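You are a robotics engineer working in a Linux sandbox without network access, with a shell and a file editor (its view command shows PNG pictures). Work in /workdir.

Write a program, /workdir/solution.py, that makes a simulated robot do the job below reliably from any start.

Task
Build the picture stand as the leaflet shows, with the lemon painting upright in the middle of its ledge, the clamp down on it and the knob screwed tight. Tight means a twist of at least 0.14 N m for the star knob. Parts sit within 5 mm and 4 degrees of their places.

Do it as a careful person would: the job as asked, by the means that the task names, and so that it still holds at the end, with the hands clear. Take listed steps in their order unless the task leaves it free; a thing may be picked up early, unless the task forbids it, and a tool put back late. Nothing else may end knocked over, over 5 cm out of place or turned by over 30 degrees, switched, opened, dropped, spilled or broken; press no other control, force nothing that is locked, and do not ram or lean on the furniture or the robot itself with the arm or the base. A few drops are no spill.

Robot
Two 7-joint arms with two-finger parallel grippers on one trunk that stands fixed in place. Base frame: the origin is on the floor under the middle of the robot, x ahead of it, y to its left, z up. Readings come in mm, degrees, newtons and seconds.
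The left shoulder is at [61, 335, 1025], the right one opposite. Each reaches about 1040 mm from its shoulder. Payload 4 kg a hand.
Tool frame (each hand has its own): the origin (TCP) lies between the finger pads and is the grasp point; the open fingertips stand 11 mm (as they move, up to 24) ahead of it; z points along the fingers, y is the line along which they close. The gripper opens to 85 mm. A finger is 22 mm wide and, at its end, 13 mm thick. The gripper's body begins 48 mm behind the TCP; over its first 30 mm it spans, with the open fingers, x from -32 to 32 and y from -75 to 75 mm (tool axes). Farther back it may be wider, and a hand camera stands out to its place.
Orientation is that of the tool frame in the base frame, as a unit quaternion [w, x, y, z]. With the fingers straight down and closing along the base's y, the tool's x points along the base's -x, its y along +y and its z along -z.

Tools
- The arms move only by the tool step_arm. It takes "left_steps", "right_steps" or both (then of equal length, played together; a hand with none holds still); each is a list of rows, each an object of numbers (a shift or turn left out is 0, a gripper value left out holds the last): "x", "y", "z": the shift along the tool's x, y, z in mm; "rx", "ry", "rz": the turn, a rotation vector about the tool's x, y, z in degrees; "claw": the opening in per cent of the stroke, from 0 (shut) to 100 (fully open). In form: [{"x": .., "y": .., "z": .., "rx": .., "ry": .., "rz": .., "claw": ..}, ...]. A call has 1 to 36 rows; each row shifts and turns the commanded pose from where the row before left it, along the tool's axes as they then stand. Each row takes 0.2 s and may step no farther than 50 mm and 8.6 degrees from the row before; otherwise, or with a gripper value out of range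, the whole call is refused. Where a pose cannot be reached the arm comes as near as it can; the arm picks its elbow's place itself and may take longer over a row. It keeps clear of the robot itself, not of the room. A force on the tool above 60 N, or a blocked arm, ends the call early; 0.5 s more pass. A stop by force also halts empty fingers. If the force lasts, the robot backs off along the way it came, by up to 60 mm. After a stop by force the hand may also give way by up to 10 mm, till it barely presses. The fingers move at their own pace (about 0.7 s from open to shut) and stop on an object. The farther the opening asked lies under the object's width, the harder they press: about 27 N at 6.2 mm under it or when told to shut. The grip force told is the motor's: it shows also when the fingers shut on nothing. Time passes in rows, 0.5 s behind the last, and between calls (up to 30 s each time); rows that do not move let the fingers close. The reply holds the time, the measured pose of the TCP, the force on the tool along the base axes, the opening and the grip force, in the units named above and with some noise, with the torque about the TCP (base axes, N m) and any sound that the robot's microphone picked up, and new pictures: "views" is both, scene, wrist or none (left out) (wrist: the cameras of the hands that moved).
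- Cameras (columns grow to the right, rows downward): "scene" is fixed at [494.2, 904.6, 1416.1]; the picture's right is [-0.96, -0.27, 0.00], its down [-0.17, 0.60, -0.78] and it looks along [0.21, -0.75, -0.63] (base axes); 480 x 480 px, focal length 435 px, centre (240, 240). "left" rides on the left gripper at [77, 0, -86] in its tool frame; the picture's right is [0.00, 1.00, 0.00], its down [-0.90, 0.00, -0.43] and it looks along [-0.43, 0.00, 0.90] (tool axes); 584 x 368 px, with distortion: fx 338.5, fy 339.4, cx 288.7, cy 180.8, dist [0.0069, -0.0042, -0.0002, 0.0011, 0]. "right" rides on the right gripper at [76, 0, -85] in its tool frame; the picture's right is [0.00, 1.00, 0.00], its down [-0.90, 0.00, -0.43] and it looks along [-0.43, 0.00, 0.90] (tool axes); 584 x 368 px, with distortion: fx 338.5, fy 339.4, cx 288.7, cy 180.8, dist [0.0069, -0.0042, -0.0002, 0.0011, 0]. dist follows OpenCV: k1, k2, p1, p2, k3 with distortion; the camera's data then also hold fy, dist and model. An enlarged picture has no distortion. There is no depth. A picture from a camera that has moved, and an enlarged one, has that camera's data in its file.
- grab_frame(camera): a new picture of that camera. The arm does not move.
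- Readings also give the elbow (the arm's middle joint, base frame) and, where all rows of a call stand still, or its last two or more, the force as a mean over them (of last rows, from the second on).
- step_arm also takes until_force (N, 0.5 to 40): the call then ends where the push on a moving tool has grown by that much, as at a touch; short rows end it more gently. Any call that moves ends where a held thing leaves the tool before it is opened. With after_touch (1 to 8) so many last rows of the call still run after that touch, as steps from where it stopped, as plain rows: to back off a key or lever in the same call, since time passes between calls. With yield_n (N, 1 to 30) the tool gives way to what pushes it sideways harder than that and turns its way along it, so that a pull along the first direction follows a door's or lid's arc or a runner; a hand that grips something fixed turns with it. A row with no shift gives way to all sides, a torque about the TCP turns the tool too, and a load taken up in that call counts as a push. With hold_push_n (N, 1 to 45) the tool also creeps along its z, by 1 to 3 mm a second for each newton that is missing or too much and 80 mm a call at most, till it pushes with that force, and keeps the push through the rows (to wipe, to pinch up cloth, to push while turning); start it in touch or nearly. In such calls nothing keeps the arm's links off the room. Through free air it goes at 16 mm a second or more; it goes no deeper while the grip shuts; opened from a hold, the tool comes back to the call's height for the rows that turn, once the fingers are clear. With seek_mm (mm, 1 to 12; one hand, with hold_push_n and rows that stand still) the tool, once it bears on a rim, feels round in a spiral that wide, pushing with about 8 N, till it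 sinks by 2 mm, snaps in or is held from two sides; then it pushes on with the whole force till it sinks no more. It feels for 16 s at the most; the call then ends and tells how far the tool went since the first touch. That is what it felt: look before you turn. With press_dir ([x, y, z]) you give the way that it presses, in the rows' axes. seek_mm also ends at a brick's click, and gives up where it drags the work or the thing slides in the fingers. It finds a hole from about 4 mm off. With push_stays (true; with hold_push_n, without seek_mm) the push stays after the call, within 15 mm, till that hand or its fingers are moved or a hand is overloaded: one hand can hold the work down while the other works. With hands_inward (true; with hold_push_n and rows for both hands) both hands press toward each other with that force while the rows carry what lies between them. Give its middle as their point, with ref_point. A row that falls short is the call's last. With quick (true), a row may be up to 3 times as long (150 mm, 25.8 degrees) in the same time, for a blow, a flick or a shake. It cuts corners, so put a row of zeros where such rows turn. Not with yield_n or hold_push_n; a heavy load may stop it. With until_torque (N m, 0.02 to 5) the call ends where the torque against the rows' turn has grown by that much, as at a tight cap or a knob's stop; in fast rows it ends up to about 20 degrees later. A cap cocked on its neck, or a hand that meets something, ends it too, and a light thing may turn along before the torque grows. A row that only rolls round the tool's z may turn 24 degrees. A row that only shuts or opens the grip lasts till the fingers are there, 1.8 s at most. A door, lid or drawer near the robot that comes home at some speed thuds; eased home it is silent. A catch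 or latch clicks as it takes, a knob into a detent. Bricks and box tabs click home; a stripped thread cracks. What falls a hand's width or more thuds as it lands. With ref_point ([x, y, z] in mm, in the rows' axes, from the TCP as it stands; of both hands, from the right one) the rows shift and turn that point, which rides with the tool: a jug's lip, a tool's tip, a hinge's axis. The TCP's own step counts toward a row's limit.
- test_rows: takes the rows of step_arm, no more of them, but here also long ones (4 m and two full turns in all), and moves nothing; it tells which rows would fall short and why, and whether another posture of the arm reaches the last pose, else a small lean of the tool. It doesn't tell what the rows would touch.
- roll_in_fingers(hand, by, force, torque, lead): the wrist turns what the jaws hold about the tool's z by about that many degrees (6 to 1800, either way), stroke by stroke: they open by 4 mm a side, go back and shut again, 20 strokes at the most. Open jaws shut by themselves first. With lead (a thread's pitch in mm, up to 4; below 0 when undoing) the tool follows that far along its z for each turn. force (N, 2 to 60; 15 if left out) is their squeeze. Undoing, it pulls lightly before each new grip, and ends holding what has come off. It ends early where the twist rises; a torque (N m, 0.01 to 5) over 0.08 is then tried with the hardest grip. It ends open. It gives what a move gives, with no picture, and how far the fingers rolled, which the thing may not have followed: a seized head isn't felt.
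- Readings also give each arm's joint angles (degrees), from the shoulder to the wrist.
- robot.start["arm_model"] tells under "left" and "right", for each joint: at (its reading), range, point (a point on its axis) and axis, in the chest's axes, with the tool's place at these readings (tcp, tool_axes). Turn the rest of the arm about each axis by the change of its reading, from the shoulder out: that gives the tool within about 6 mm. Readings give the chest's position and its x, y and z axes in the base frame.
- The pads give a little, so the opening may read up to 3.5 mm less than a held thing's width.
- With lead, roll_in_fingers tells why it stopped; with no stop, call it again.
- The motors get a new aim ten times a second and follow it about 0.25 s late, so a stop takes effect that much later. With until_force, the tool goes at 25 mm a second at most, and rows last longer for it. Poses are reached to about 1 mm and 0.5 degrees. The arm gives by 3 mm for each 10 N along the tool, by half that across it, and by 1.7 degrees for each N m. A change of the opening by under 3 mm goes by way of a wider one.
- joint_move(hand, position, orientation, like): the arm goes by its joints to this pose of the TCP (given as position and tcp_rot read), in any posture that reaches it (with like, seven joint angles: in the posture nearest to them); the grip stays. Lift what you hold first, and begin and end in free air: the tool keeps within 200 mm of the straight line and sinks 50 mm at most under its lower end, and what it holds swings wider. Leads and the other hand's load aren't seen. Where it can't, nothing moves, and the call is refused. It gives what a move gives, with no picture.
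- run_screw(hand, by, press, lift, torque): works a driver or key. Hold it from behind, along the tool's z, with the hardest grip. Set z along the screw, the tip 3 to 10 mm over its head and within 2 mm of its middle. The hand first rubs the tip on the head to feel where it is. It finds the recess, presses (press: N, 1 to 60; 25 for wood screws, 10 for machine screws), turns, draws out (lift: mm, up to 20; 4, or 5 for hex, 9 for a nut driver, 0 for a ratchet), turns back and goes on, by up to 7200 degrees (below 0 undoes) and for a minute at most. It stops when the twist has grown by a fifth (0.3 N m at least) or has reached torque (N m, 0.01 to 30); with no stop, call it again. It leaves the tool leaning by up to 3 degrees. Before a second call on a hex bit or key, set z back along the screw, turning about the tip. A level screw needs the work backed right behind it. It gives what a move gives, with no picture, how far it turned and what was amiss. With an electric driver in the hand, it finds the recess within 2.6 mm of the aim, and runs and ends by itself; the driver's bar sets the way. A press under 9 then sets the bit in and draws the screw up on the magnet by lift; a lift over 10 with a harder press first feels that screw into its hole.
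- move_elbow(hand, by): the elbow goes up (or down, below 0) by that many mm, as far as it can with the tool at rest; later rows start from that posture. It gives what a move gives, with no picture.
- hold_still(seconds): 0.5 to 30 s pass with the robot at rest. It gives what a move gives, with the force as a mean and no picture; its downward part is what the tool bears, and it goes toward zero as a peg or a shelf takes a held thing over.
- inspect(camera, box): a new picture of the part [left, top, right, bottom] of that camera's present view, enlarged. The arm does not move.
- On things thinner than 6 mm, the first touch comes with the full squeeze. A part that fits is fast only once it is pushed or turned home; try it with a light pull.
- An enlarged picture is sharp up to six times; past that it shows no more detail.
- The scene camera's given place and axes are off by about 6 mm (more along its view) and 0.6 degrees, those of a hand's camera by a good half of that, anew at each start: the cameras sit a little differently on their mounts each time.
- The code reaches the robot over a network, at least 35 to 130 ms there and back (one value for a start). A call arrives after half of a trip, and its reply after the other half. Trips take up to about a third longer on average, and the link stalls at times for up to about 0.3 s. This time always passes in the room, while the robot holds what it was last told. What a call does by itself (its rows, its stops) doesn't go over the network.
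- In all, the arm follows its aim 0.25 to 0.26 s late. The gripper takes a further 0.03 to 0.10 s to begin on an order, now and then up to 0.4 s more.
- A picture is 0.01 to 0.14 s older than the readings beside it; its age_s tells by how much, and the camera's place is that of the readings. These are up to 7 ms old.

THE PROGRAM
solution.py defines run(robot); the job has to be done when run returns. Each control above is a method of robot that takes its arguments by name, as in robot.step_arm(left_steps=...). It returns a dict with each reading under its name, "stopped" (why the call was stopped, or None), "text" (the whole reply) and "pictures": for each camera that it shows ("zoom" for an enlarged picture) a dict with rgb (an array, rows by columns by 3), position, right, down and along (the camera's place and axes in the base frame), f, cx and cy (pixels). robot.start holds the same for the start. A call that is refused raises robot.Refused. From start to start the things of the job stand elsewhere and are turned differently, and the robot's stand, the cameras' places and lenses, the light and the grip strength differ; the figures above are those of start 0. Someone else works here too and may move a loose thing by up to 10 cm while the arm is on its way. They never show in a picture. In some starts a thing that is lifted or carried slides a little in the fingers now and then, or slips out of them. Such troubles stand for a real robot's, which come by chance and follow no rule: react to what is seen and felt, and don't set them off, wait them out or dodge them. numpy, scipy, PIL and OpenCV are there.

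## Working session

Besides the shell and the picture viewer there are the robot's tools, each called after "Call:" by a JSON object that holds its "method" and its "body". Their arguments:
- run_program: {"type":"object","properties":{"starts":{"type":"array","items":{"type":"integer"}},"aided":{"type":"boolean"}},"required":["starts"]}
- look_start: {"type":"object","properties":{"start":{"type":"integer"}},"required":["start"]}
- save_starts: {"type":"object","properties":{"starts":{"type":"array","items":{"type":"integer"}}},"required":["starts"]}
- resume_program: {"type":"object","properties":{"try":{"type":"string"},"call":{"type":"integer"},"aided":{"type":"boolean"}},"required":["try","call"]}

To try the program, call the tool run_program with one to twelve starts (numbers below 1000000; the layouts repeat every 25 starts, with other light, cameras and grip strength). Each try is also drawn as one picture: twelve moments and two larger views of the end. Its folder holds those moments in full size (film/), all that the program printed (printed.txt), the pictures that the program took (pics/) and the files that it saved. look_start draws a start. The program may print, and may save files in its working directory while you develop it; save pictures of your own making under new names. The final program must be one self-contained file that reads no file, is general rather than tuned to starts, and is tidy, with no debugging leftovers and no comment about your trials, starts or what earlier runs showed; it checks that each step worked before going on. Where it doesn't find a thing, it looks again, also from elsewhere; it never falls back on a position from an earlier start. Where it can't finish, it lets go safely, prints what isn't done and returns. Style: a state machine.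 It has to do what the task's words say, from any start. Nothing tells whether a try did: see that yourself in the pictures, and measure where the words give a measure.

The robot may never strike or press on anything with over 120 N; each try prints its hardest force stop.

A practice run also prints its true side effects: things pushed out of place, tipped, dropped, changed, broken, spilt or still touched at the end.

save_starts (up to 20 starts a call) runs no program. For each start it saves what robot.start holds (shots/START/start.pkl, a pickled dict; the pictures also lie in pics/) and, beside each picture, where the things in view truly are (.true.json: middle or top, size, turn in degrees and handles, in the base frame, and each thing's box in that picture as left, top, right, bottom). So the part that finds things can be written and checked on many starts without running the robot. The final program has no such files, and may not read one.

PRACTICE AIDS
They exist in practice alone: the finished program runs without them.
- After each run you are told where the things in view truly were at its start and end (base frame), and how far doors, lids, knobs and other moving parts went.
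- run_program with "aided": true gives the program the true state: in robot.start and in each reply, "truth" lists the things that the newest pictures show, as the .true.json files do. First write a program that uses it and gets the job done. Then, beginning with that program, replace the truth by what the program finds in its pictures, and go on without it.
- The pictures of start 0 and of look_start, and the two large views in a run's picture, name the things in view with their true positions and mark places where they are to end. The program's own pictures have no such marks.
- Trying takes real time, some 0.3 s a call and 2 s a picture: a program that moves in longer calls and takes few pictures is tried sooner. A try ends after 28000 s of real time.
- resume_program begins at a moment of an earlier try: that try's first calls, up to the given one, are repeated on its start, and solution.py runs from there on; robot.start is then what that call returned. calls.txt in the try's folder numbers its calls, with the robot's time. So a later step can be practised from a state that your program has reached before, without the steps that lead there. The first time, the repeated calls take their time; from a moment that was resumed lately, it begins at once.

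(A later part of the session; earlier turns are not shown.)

View /tmp/base.png

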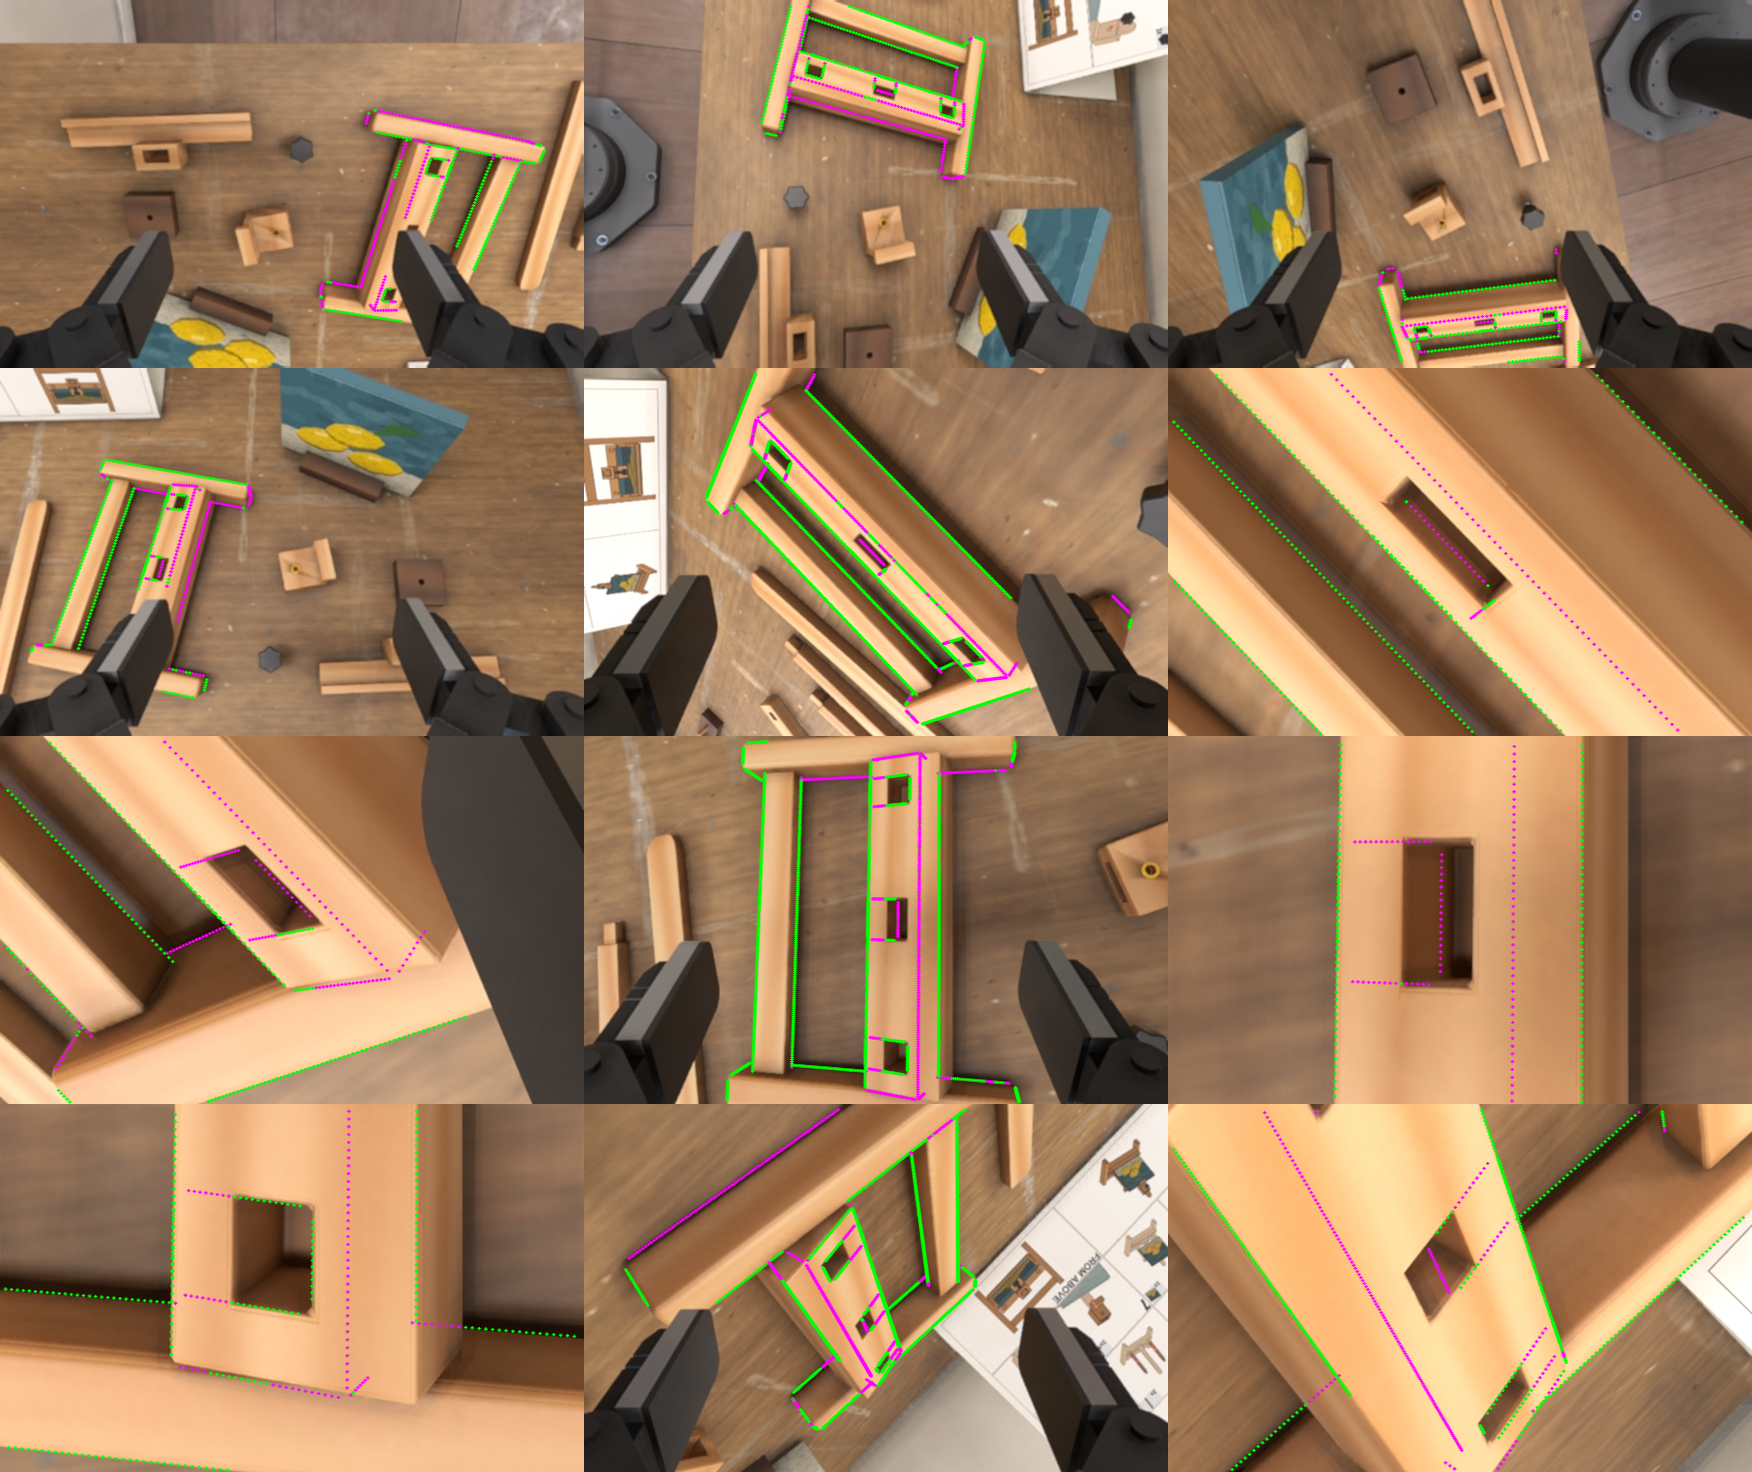

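```bash
cd /workdir; ls -la . dev; wc -l dev/*.py; cat dev/a_geom.py dev/b_kin.py dev/c_boxes.py
```

```text
.:
total 64
drwxr-xr-x  7 agent agent  4096 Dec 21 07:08 .
drwxr-xr-x 22 root  root   4096 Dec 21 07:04 ..
drwxr-xr-x  2 agent agent  4096 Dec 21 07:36 dev
-rw-r--r--  1 agent agent   636 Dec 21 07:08 mont.py
drwxr-xr-x  2 agent agent  4096 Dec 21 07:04 pics
drwxr-xr-x  8 agent agent  4096 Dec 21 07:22 runs
drwxr-xr-x 14 agent agent  4096 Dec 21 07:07 shots
-rw-r--r--  1 agent agent 26559 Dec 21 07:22 solution.py
drwxr-xr-x  3 agent agent  4096 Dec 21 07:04 start0
-rw-r--r--  1 agent agent   670 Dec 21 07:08 tab.py

dev:
total 80
drwxr-xr-x 2 agent agent 4096 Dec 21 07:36 .
drwxr-xr-x 7 agent agent 4096 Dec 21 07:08 ..
-rw-r--r-- 1 agent agent 1779 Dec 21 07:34 a_geom.py
-rw-r--r-- 1 agent agent 4267 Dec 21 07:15 b_kin.py
-rw-r--r-- 1 agent agent 5412 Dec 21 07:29 c_boxes.py
-rw-r--r-- 1 agent agent  442 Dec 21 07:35 cal7.pkl
-rw-r--r-- 1 agent agent 6536 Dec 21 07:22 d_plan.py
-rw-r--r-- 1 agent agent 4554 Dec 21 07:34 e_arm.py
-rw-r--r-- 1 agent agent 7602 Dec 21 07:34 f_pic.py
-rw-r--r-- 1 agent agent 3453 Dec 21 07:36 g_shape.py
-rw-r--r-- 1 agent agent 7085 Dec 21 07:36 i_fit.py
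-rw-r--r-- 1 agent agent 1958 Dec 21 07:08 lib0.py
-rw-r--r-- 1 agent agent  259 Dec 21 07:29 off.py
-rw-r--r-- 1 agent agent 3879 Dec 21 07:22 t_collect.py
   82 dev/a_geom.py
   97 dev/b_kin.py
  121 dev/c_boxes.py
  133 dev/d_plan.py
  122 dev/e_arm.py
  150 dev/f_pic.py
   65 dev/g_shape.py
  132 dev/i_fit.py
   41 dev/lib0.py
    7 dev/off.py
   69 dev/t_collect.py
 1019 total
import itertools

import cv2
import numpy as np
from scipy import ndimage
from scipy.spatial.transform import Rotation

HANDS = ("left", "right")
EX, EY, EZ = np.eye(3)
TABLE_HEIGHT = 740.0


# ---------------------------------------------------------------- geometry

def unit(v):
    v = np.asarray(v, float)
    return v / (np.linalg.norm(v, axis=-1, keepdims=True) + 1e-12)


def rot(axis, degrees=1.0):
    """Rotation by the vector axis * degrees."""
    return Rotation.from_rotvec(np.radians(np.asarray(axis, float) * degrees)).as_matrix()


def rotvec(R):
    return np.degrees(Rotation.from_matrix(R).as_rotvec())


def frame(p=(0, 0, 0), R=None):
    T = np.eye(4)
    T[:3, 3] = p
    if R is not None:
        T[:3, :3] = R
    return T


def turn(axis, degrees):
    return frame(R=rot(axis, degrees))


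def shift(x=0.0, y=0.0, z=0.0):
    return frame((x, y, z))


def moved(T, d):
    """T displaced by the base-frame vector d."""
    return frame(T[:3, 3] + d, T[:3, :3])


def inv(T):
    return frame(-T[:3, :3].T @ T[:3, 3], T[:3, :3].T)


def apply(T, points):
    return np.asarray(points, float) @ T[:3, :3].T + T[:3, 3]


def tool_frame(p, along, closing):
    z = unit(along)
    y = unit(closing - z * (z @ closing))
    return frame(p, np.stack([np.cross(y, z), y, z], 1))


def difference(A, B):
    """Distance in mm and angle in degrees between two poses."""
    return (np.linalg.norm(A[:3, 3] - B[:3, 3]),
            np.linalg.norm(rotvec(A[:3, :3].T @ B[:3, :3])))


def between(A, B, t):
    w = rotvec(A[:3, :3].T @ B[:3, :3])
    return frame(A[:3, 3] + t * (B[:3, 3] - A[:3, 3]), A[:3, :3] @ rot(w, t))


def heading(T):
    return np.degrees(np.arctan2(T[1, 0], T[0, 0]))


def wrap(degrees):
    return (degrees + 180.0) % 360.0 - 180.0


# -------------------------------------------------------------- kinematics

def spin(angle, about_z):
    c, s = np.cos(angle), np.sin(angle)
    R = np.zeros(angle.shape + (3, 3))
    i, j, k = (0, 1, 2) if about_z else (2, 0, 1)
    R[..., i, i] = R[..., j, j] = c
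    R[..., j, i], R[..., i, j], R[..., k, k] = s, -s, 1.0
    return R


def euler_zyz(R, sign):
    b = sign * np.arccos(np.clip(R[:, 2, 2], -1, 1))
    a = np.arctan2(sign * R[:, 1, 2], sign * R[:, 0, 2])
    c = np.arctan2(sign * R[:, 2, 1], -sign * R[:, 2, 0])
    return a, b, c


class Kinematics:
    """A z-y-z-y-z-y-z arm; its spare freedom is the elbow's swivel angle."""

    def __init__(self, model, chest):
        T, points, axes = np.eye(4), [], []
        for p, a, at in zip(model["point"], model["axis"], model["at"]):
            points.append(apply(T, p))
            axes.append(T[:3, :3] @ unit(a))
            R = rot(unit(a), -at)
            T = T @ frame(np.array(p) - R @ p, R)
        points = np.array(points + [apply(T, model["tcp"])]) + chest
        self.root, self.links = points[0], np.diff(points, axis=0)
        self.sign = np.array([np.sign(a[1] + a[2]) for a in axes])
        self.tool = np.round(T[:3, :3] @ np.array(model["tool_axes"]).T)
        self.low, self.high = np.array(model["range"], float).T
        self.shoulder = np.array([*points[0, :2], points[1, 2]])
        self.upper, self.fore, self.hand = np.diff(points[[1, 3, 5, 7], 2])

    def forward(self, q, with_axes=False):
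        """Tool poses (n, 4, 4) and joint points (n, 8, 3) for joint angles (n, 7)."""
        th = np.radians(np.atleast_2d(q)) * self.sign
        R = np.eye(3)
        points, axes = [np.tile(self.root, (len(th), 1))], []
        for i in range(7):
            R = R @ spin(th[:, i], i % 2 == 0)
            axes.append(R[:, :, 2 - i % 2] * self.sign[i])
            points.append(points[-1] + R @ self.links[i])
        T = np.tile(np.eye(4), (len(th), 1, 1))
        T[:, :3, :3], T[:, :3, 3] = R @ self.tool, points[-1]
        points = np.stack(points, 1)
        return (T, points, np.stack(axes, 1)) if with_axes else (T, points)

    def swivel_axes(self, wrist):
        u = unit(wrist - self.shoulder)
        up = unit(EZ - u * u[:, 2:])
        return u, up, np.cross(u, up)

    def swivel(self, q):
        points = self.forward(q)[1]
        _, up, side = self.swivel_axes(points[:, 5])
        e = points[:, 3] - self.shoulder
        return np.degrees(np.arctan2((e * side).sum(1), (e * up).sum(1)))

    def inverse(self, T, swivel, flip):
        """Joint angles for poses (n, 4, 4), swivels and wrist flips; nan where out of reach."""
        psi = np.radians(swivel)[:, None]
        R = T[:, :3, :3] @ self.tool.T
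        aim = T[:, :3, 3].copy()
        for _ in range(3):
            wrist = aim - self.hand * R[:, :, 2]
            d = np.linalg.norm(wrist - self.shoulder, axis=1, keepdims=True)
            d = np.clip(d, 150.0, self.upper + self.fore - 0.5)
            u, up, side = self.swivel_axes(wrist)
            a = (d * d + self.upper ** 2 - self.fore ** 2) / (2 * d)
            elbow = a * u + np.sqrt(self.upper ** 2 - a * a) * (np.cos(psi) * up + np.sin(psi) * side)
            z3, z5 = unit(elbow), unit(d * u - elbow)
            y = unit(np.cross(z3, z5))
            R3 = np.stack([np.cross(y, z3), y, z3], 2)
            bend = np.arccos(np.clip((z3 * z5).sum(1), -1, 1))
            R4 = R3 @ spin(bend, False)
            th = np.stack([*euler_zyz(R3, 1.0), bend,
                           *euler_zyz(R4.transpose(0, 2, 1) @ R, flip)], 1)
            q = np.degrees(th) * self.sign
            miss = T[:, :3, 3] - self.forward(q)[0][:, :3, 3]
            aim += miss
        q[np.linalg.norm(miss, axis=1) > 3.0] = np.nan
        return q

    def margin(self, q):
        """Degrees to the nearest joint limit; a nearly straight elbow counts as one."""
        low = self.low + np.array([0, 0, 0, 12, 0, 0, 0])
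        return np.nan_to_num(np.minimum(q - low, self.high - q).min(-1), nan=-99.0)

    def jacobian(self, q):
        T, points, axes = self.forward(q, True)
        lever = np.cross(axes, T[:, None, :3, 3] - points[:, :7])
        return np.concatenate([lever, axes * 300.0], 2).transpose(0, 2, 1)


# ------------------------------------------------------------------ solids

class Boxes:
    """Oriented boxes with rounded margins; centres and axes may carry a batch axis."""

    def __init__(self, centre, axes, half, radius):
        self.centre, self.axes, self.half, self.radius = centre, axes, half, radius

    @staticmethod
    def of(spans, radius=0.0):
        """From rows (x0, x1, y0, y1, z0, z1)."""
        s = np.array(spans, float).reshape(-1, 3, 2)
        return Boxes(s.mean(2), np.tile(np.eye(3), (len(s), 1, 1)),
                     np.abs(s[..., 1] - s[..., 0]) / 2, np.zeros(len(s)) + radius)

    @staticmethod
    def join(groups):
        groups = list(groups) or [Boxes.of([])]
        return Boxes(np.concatenate([g.centre for g in groups], -2),
                     np.concatenate([g.axes for g in groups], -3),
                     np.concatenate([g.half for g in groups]),
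                     np.concatenate([g.radius for g in groups]))

    def at(self, T):
        R = T[..., None, :3, :3]
        centre = (R @ self.centre[..., None])[..., 0] + T[..., None, :3, 3]
        return Boxes(centre, R @ self.axes, self.half, self.radius)

    def grown(self, by):
        return Boxes(self.centre, self.axes, self.half, self.radius + by)

    def item(self, i):
        return Boxes(self.centre[i], self.axes[i], self.half, self.radius)

    def corners(self):
        signs = np.array(list(itertools.product((-1, 1), repeat=3)))
        local = signs * self.half[:, None]
        return (self.centre[:, None] + local @ self.axes.transpose(0, 2, 1)).reshape(-1, 3)


def gap(moving, fixed, cap=40.0):
    """Least distance, up to cap, from each batch item of moving to the fixed boxes."""
    n = len(moving.centre)
    out = np.full(n, cap)
    if not len(fixed.half) or not n:
        return out
    to_local = fixed.axes.transpose(1, 0, 2).reshape(3, -1)
    local = (moving.centre @ to_local).reshape(n, -1, len(fixed.half), 3)
    local -= np.einsum("bi,bij->bj", fixed.centre, fixed.axes)
    outside = np.maximum(np.abs(local) - fixed.half, 0.0)
    reach = np.linalg.norm(moving.half, axis=1) + moving.radius + cap
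    i, a, b = np.nonzero((outside ** 2).sum(-1) < (reach[:, None] + fixed.radius) ** 2)
    if not len(i):
        return out
    t, ha, hb = local[i, a, b], moving.half[a], fixed.half[b]
    A = moving.axes[i, a].transpose(0, 2, 1) @ fixed.axes[b]
    near = np.clip(t, -hb, hb)
    for _ in range(3):
        own = t + np.einsum("ki,kij->kj", np.clip(np.einsum("kij,kj->ki", A, near - t), -ha, ha), A)
        near = np.clip(own, -hb, hb)
    eye = np.broadcast_to(np.eye(3), A.shape)
    crossed = np.cross(A[:, :, None], eye[:, None]).reshape(-1, 9, 3)
    axes = np.concatenate([A, eye, crossed, (own - near)[:, None]], 1)
    size = np.linalg.norm(axes, axis=2)
    apart = (np.abs(axes @ t[..., None]) - np.abs(axes) @ hb[..., None]
             - np.abs(axes @ A.transpose(0, 2, 1)) @ ha[..., None])[..., 0]
    apart = np.where(size > 1e-3, apart / np.maximum(size, 1e-3), -1e3).max(1)
    np.minimum.at(out, i, apart - moving.radius[a] - fixed.radius[b])
    return out


def hidden(eye, points, boxes, shrink=0.0):
    """Which points the boxes hide from the eye."""
    if not len(boxes.half) or not len(points):
        return np.zeros(len(points), bool)
    half = boxes.half + boxes.radius[:, None] * 0.9 - shrink
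    o = np.einsum("bi,bij->bj", eye - boxes.centre, boxes.axes)
    d = ((points - eye) @ boxes.axes.transpose(1, 0, 2).reshape(3, -1)).reshape(len(points), -1, 3)
    d = 1.0 / np.where(np.abs(d) < 1e-9, 1e-9, d)
    t0, t1 = (-half - o) * d, (half - o) * d
    enter, leave = np.minimum(t0, t1).max(2), np.maximum(t0, t1).min(2)
    return ((enter < leave) & (enter > 0) & (enter < 1)).any(1)


def fingertip(opening):
    """How far the fingertips stand ahead of the TCP."""
    return 24.0 - 57.0 * (1.0 - np.sqrt(1.0 - ((opening / 2.0 - 6.0) / 57.0) ** 2))


def finger_boxes(opening):
    h, t = opening / 2.0, fingertip(opening)
    return Boxes.of([(x0, x1, s * y0, s * y1, z0, z1) for s in (1, -1)
                     for x0, x1, y0, y1, z0, z1 in ((-11, 11, h, h + 13, t - 38, t),
                                                    (-15, 15, h, h + 31, t - 58, t - 37),
                                                    (-20, 20, 58, 76, -60, -32))])


PALM = Boxes.of([(-20, 20, -76, 76, -92, -56), (-20, 20, -40, 40, -60, -46),
                 (-56, -30, -18, 18, -120, -80), (58, 100, -17, 17, -122, -80),
                 (30, 82, -50, 50, -167, -140)])
WRIST = Boxes.of([(-12, 12, -12, 12, -240, -122)], 25.0)
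TRUNK = Boxes.of([(-170, 170, -430, 430, 600, 760), (-130, -20, -45, 45, 700, 1900)])


def hand_boxes(opening):
    return Boxes.join([finger_boxes(opening), PALM, WRIST])


def limb_boxes(kin, points):
    """Capsules for forearm, elbow, wrist, wrist link, upper arm and base column."""
    ends = ((3, 5), (3, 3), (5, 5), (5, 6), (1, 3), (0, 1))
    a, b = (points[:, [e[k] for e in ends]] for k in (0, 1))
    b[:, 3] = (a[:, 3] + b[:, 3]) / 2
    axes = np.zeros(a.shape + (3,))
    axes[..., 2] = z = unit(b - a + 1e-6 * EZ)
    axes[..., 0] = x = unit(np.cross(z, (0.36, 0.48, 0.8)))
    axes[..., 1] = np.cross(z, x)
    half = np.array([kin.fore, 0, 0, 84.0, kin.upper, 130.0])[:, None] * EZ / 2
    return Boxes((a + b) / 2, axes, half, np.array([48.0, 66.0, 58.0, 44.0, 54.0, 54.0]))
```

```bash
cd /workdir; cat dev/d_plan.py dev/e_arm.py
```

```text
# ---------------------------------------------------------- motion planning

SWIVELS = np.arange(-90.0, 91.0, 15.0)
JOINT_COST = np.array([1.0, 1.0, 0.7, 0.8, 0.6, 0.7, 0.45])


class Space:
    """Where one arm may go among fixed obstacles, with a given opening and load."""

    def __init__(self, kin, obstacles, robot, opening=85.0, load=None):
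        self.kin, self.obstacles, self.robot = kin, obstacles, robot
        self.hand = hand_boxes(opening)
        self.tool = self.hand if load is None else Boxes.join([self.hand, load])

    def clearance(self, q, cap=40.0):
        """Room in mm; the links and the rest of the robot get an extra margin."""
        q = np.atleast_2d(q)
        if len(q) > 300:
            return np.concatenate([self.clearance(q[i:i + 300], cap) for i in range(0, len(q), 300)])
        T, points = self.kin.forward(q)
        limbs, tool = limb_boxes(self.kin, points), self.tool.at(T)
        outer = Boxes(limbs.centre[:, :4], limbs.axes[:, :4], limbs.half[:4], limbs.radius[:4])
        room = gap(Boxes.join([tool, limbs.grown(8.0)]), self.obstacles, cap)
        room = np.minimum(room, gap(Boxes.join([tool, outer]), self.robot, cap + 15.0) - 15.0)
        shoulder, upper = points[:, 1:2], points[:, 3:4] - points[:, 1:2]
        along = np.clip(((tool.centre - shoulder) * upper).sum(2, keepdims=True) / self.kin.upper ** 2, -0.7, 1)
        own = np.linalg.norm(tool.centre - shoulder - along * upper, axis=2)
        return np.minimum(room, (own - np.linalg.norm(self.tool.half, axis=1) - 70.0).min(1))

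    def postures(self, poses, margin=6.0):
        """All postures for poses (n, 4, 4) as (index of the pose, joints, swivel, flip)."""
        index, swivel, flip = (g.ravel() for g in np.meshgrid(np.arange(len(poses)), SWIVELS, (1.0, -1.0)))
        wrist = poses[:, :3, 3] - self.kin.hand * poses[:, :3, 2]
        ok = (np.linalg.norm(wrist - self.kin.shoulder, axis=1) < self.kin.upper + self.kin.fore)[index]
        index, swivel, flip = index[ok], swivel[ok], flip[ok]
        q = self.kin.inverse(poses[index], swivel, flip) if len(index) else np.zeros((0, 7))
        ok = self.kin.margin(q) > margin
        return index[ok], q[ok], swivel[ok], flip[ok]

    def follow(self, q, poses):
        """Joint tracks (n, m, 7) along poses (n, m, 4, 4) with least joint motion; nan if lost."""
        q, track = q.copy(), []
        for k in range(poses.shape[1]):
            for _ in range(3):
                T = self.kin.forward(q)[0]
                w = Rotation.from_matrix(poses[:, k, :3, :3] @ T[:, :3, :3].transpose(0, 2, 1)).as_rotvec()
                e = np.concatenate([poses[:, k, :3, 3] - T[:, :3, 3], 300.0 * w], 1)
                J = self.kin.jacobian(q)
                Jt = J.transpose(0, 2, 1)
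                q = q + np.degrees(Jt @ np.linalg.solve(J @ Jt + 25.0 * np.eye(6), e[..., None]))[..., 0]
            track.append(np.where(np.linalg.norm(e, axis=1, keepdims=True) < 2.0, q, np.nan))
        return np.stack(track, 1)

    def segment_free(self, a, b, need):
        """The room asked for grows from what the ends have to the full need."""
        steps = max(2, int(np.abs(b - a) @ (0.5, 0.5, 0.4, 0.4, 0.25, 0.25, 0.15)) + 2)
        q = np.linspace(a, b, steps)
        return all((self.clearance(part, 30.0) >= need(part)).all()
                   for part in (q[::4], q[2::4], q[1::2]) if len(part))

    def route(self, start, goal, rng, room=22.0):
        """A list of joint waypoints from start to goal, or None."""
        ends = np.array([start, goal])
        have = np.minimum(self.clearance(ends) - 1.5, room)

        def need(q):
            away = np.abs(q[:, None] - ends).max(2)
            return np.minimum((have + 0.6 * away).min(1), room)

        if self.segment_free(start, goal, need):
            return [goal]
        path = self.detour(start, goal, rng, need) or self.grow_trees(start, goal, rng, need)
        if path is None:
            return None
        i, short = 0, []
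        while i < len(path) - 1:
            i = next(j for j in range(len(path) - 1, i, -1)
                     if j == i + 1 or self.segment_free(path[i], path[j], need))
            short.append(path[i])
        return short

    def detour(self, start, goal, rng, need):
        spread = np.array([25.0, 25.0, 25.0, 25.0, 25.0, 25.0, 20.0]) * rng.uniform(0.3, 1.5, (400, 1))
        via = start + rng.uniform(0.0, 1.0, (400, 1)) * (goal - start) + spread * rng.normal(size=(400, 7))
        via = via[self.kin.margin(via) > 5.0]
        via = via[self.clearance(via) >= 35.0]
        cost = sum(np.linalg.norm((via - q) * JOINT_COST, axis=1) for q in (start, goal))
        for q in via[np.argsort(cost)[:40]]:
            if self.segment_free(start, q, need) and self.segment_free(q, goal, need):
                return [start, q, goal]
        return None

    def grow_trees(self, start, goal, rng, need):
        trees = [([start], [-1]), ([goal], [-1])]
        low = np.maximum(np.minimum(start, goal) - 70.0, self.kin.low + 5.0)
        high = np.minimum(np.maximum(start, goal) + 70.0, self.kin.high - 5.0)

        def extend(tree, target):
            i = int(np.argmin(np.linalg.norm((np.array(tree[0]) - target) * JOINT_COST, axis=1)))
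            d = target - tree[0][i]
            q = tree[0][i] + d * min(1.0, 25.0 / (np.linalg.norm(d * JOINT_COST) + 1e-9))
            if not self.segment_free(tree[0][i], q, need):
                return None
            tree[0].append(q)
            tree[1].append(i)
            return q

        def branch(tree):
            i = len(tree[0]) - 1
            while i >= 0:
                yield tree[0][i]
                i = tree[1][i]

        for k in range(1200):
            q = extend(trees[k % 2], rng.uniform(low, high))
            while q is not None:
                reached = extend(trees[1 - k % 2], q)
                if reached is None:
                    break
                if np.allclose(reached, q):
                    return list(branch(trees[0]))[::-1] + list(branch(trees[1]))[1:]
        return None

    def legs(self, a, b):
        """Cuts a joint segment till the tool stays near the straight line on each leg."""
        p = self.kin.forward(np.linspace(a, b, 13))[0][:, :3, 3]
        astray = np.linalg.norm(p - np.linspace(p[0], p[-1], 13), axis=1).max()
        if astray < 110.0 and p[:, 2].min() > min(p[0, 2], p[-1, 2]) - 25.0:
            return [b]
        middle = (a + b) / 2
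        return self.legs(a, middle) + self.legs(middle, b)


# --------------------------------------------------------------- the robot

CAMERA_MOUNT = frame((76.8, 0.0, -85.3), np.array([[0.0, -0.9026, -0.4305],
                                                   [1.0, 0.0, 0.0],
                                                   [0.0, -0.4305, 0.9026]]) / (1.0, 1.0000086, 1.0000086))


class Trouble(Exception):
    """A step did not go as planned."""


class Arm:
    """One arm: its readings, its commanded pose and its camera."""

    def __init__(self, rig, name):
        self.rig, self.name = rig, name
        start = rig.robot.start
        self.kin = Kinematics(start["arm_model"][name], np.array(start["chest position"]))
        self.mount = CAMERA_MOUNT.copy()
        self.aim = self.pose
        self.load = None

    def reading(self, key):
        return self.rig.readings[f"{self.name}_{key}"]

    @property
    def pose(self):
        w, x, y, z = self.reading("tcp_rot")
        return frame(self.reading("position"), Rotation.from_quat([x, y, z, w]).as_matrix())

    @property
    def joints(self):
        return np.array(self.reading("joint angles"), float)

    @property
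    def opening(self):
        return float(self.reading("finger_gap"))

    @property
    def force(self):
        return np.array(self.reading("ft_force"), float)

    def boxes(self):
        limbs = limb_boxes(self.kin, self.kin.forward(self.joints)[1]).item(0)
        return Boxes.join([limbs, hand_boxes(self.opening).at(self.pose)])

    def step(self, rows, **options):
        """Plays rows; returns why they were cut short, or None."""
        stopped = self.rig.call("step_arm", **{f"{self.name}_steps": rows}, **options)
        if stopped or "hold_push_n" in options or "yield_n" in options:
            self.aim = self.pose
        else:
            for row in rows:
                v = [row.get(k, 0.0) for k in ("x", "y", "z", "rx", "ry", "rz")]
                self.aim = self.aim @ frame(v[:3], rot(v[3:]))
        return stopped

    def rows_to(self, goals, pace):
        rows, last = [], self.aim
        for goal in goals:
            distance, angle = difference(last, goal)
            n = int(max(1, np.ceil(distance / pace), np.ceil(angle / min(6.0, 1.0 + pace / 3.0))))
            poses = [between(last, goal, k / n) for k in range(n + 1)]
            for a, b in zip(poses, poses[1:]):
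                d = inv(a) @ b
                values = np.r_[d[:3, 3], rotvec(d[:3, :3])]
                rows.append(dict(zip(("x", "y", "z", "rx", "ry", "rz"), map(float, values))))
            last = goal
        return rows

    def line(self, *goals, pace=20.0, rest=0, **options):
        """Straight moves through the goals at pace mm a row, then rest rows at a standstill."""
        rows = self.rows_to(goals, pace) + [{}] * rest
        for i in range(0, len(rows), 36):
            stopped = self.step(rows[i:i + 36], **options)
            if stopped:
                return stopped
        return None

    def settle(self, goal, tolerance=0.3, tries=4):
        """Trims the commanded pose till the measured one is at the goal."""
        for _ in range(tries):
            distance, angle = difference(self.pose, goal)
            if distance < tolerance and angle < 0.6 * tolerance:
                break
            self.line(self.aim @ between(np.eye(4), inv(self.pose) @ goal, 0.8), pace=5.0, rest=2)

    def wait(self, seconds=0.5):
        self.rig.call("hold_still", seconds=seconds)

    def grip(self, opening):
        self.step([{"claw": float(np.clip(opening / 0.85, 0.0, 100.0))}])

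    def swing(self, q):
        T = self.kin.forward(q)[0][0]
        x, y, z, w = Rotation.from_matrix(T[:3, :3]).as_quat()
        stopped = self.rig.call("joint_move", hand=self.name, position=(T[:3, 3]).tolist(),
                                orientation=[w, x, y, z], like=q.tolist())
        self.aim = self.pose if stopped else T
        return stopped


class Rig:
    """The robot and its latest readings."""

    def __init__(self, robot):
        self.robot = robot
        self.readings = dict(robot.start)
        self.arms = {name: Arm(self, name) for name in HANDS}

    def call(self, method, **arguments):
        try:
            reply = getattr(self.robot, method)(**arguments)
        except self.robot.Refused as refusal:
            raise Trouble(f"{method} was refused: {refusal}") from None
        self.readings.update(reply)
        return reply["stopped"]

    def other(self, arm):
        return self.arms["left" if arm.name == "right" else "right"]
```

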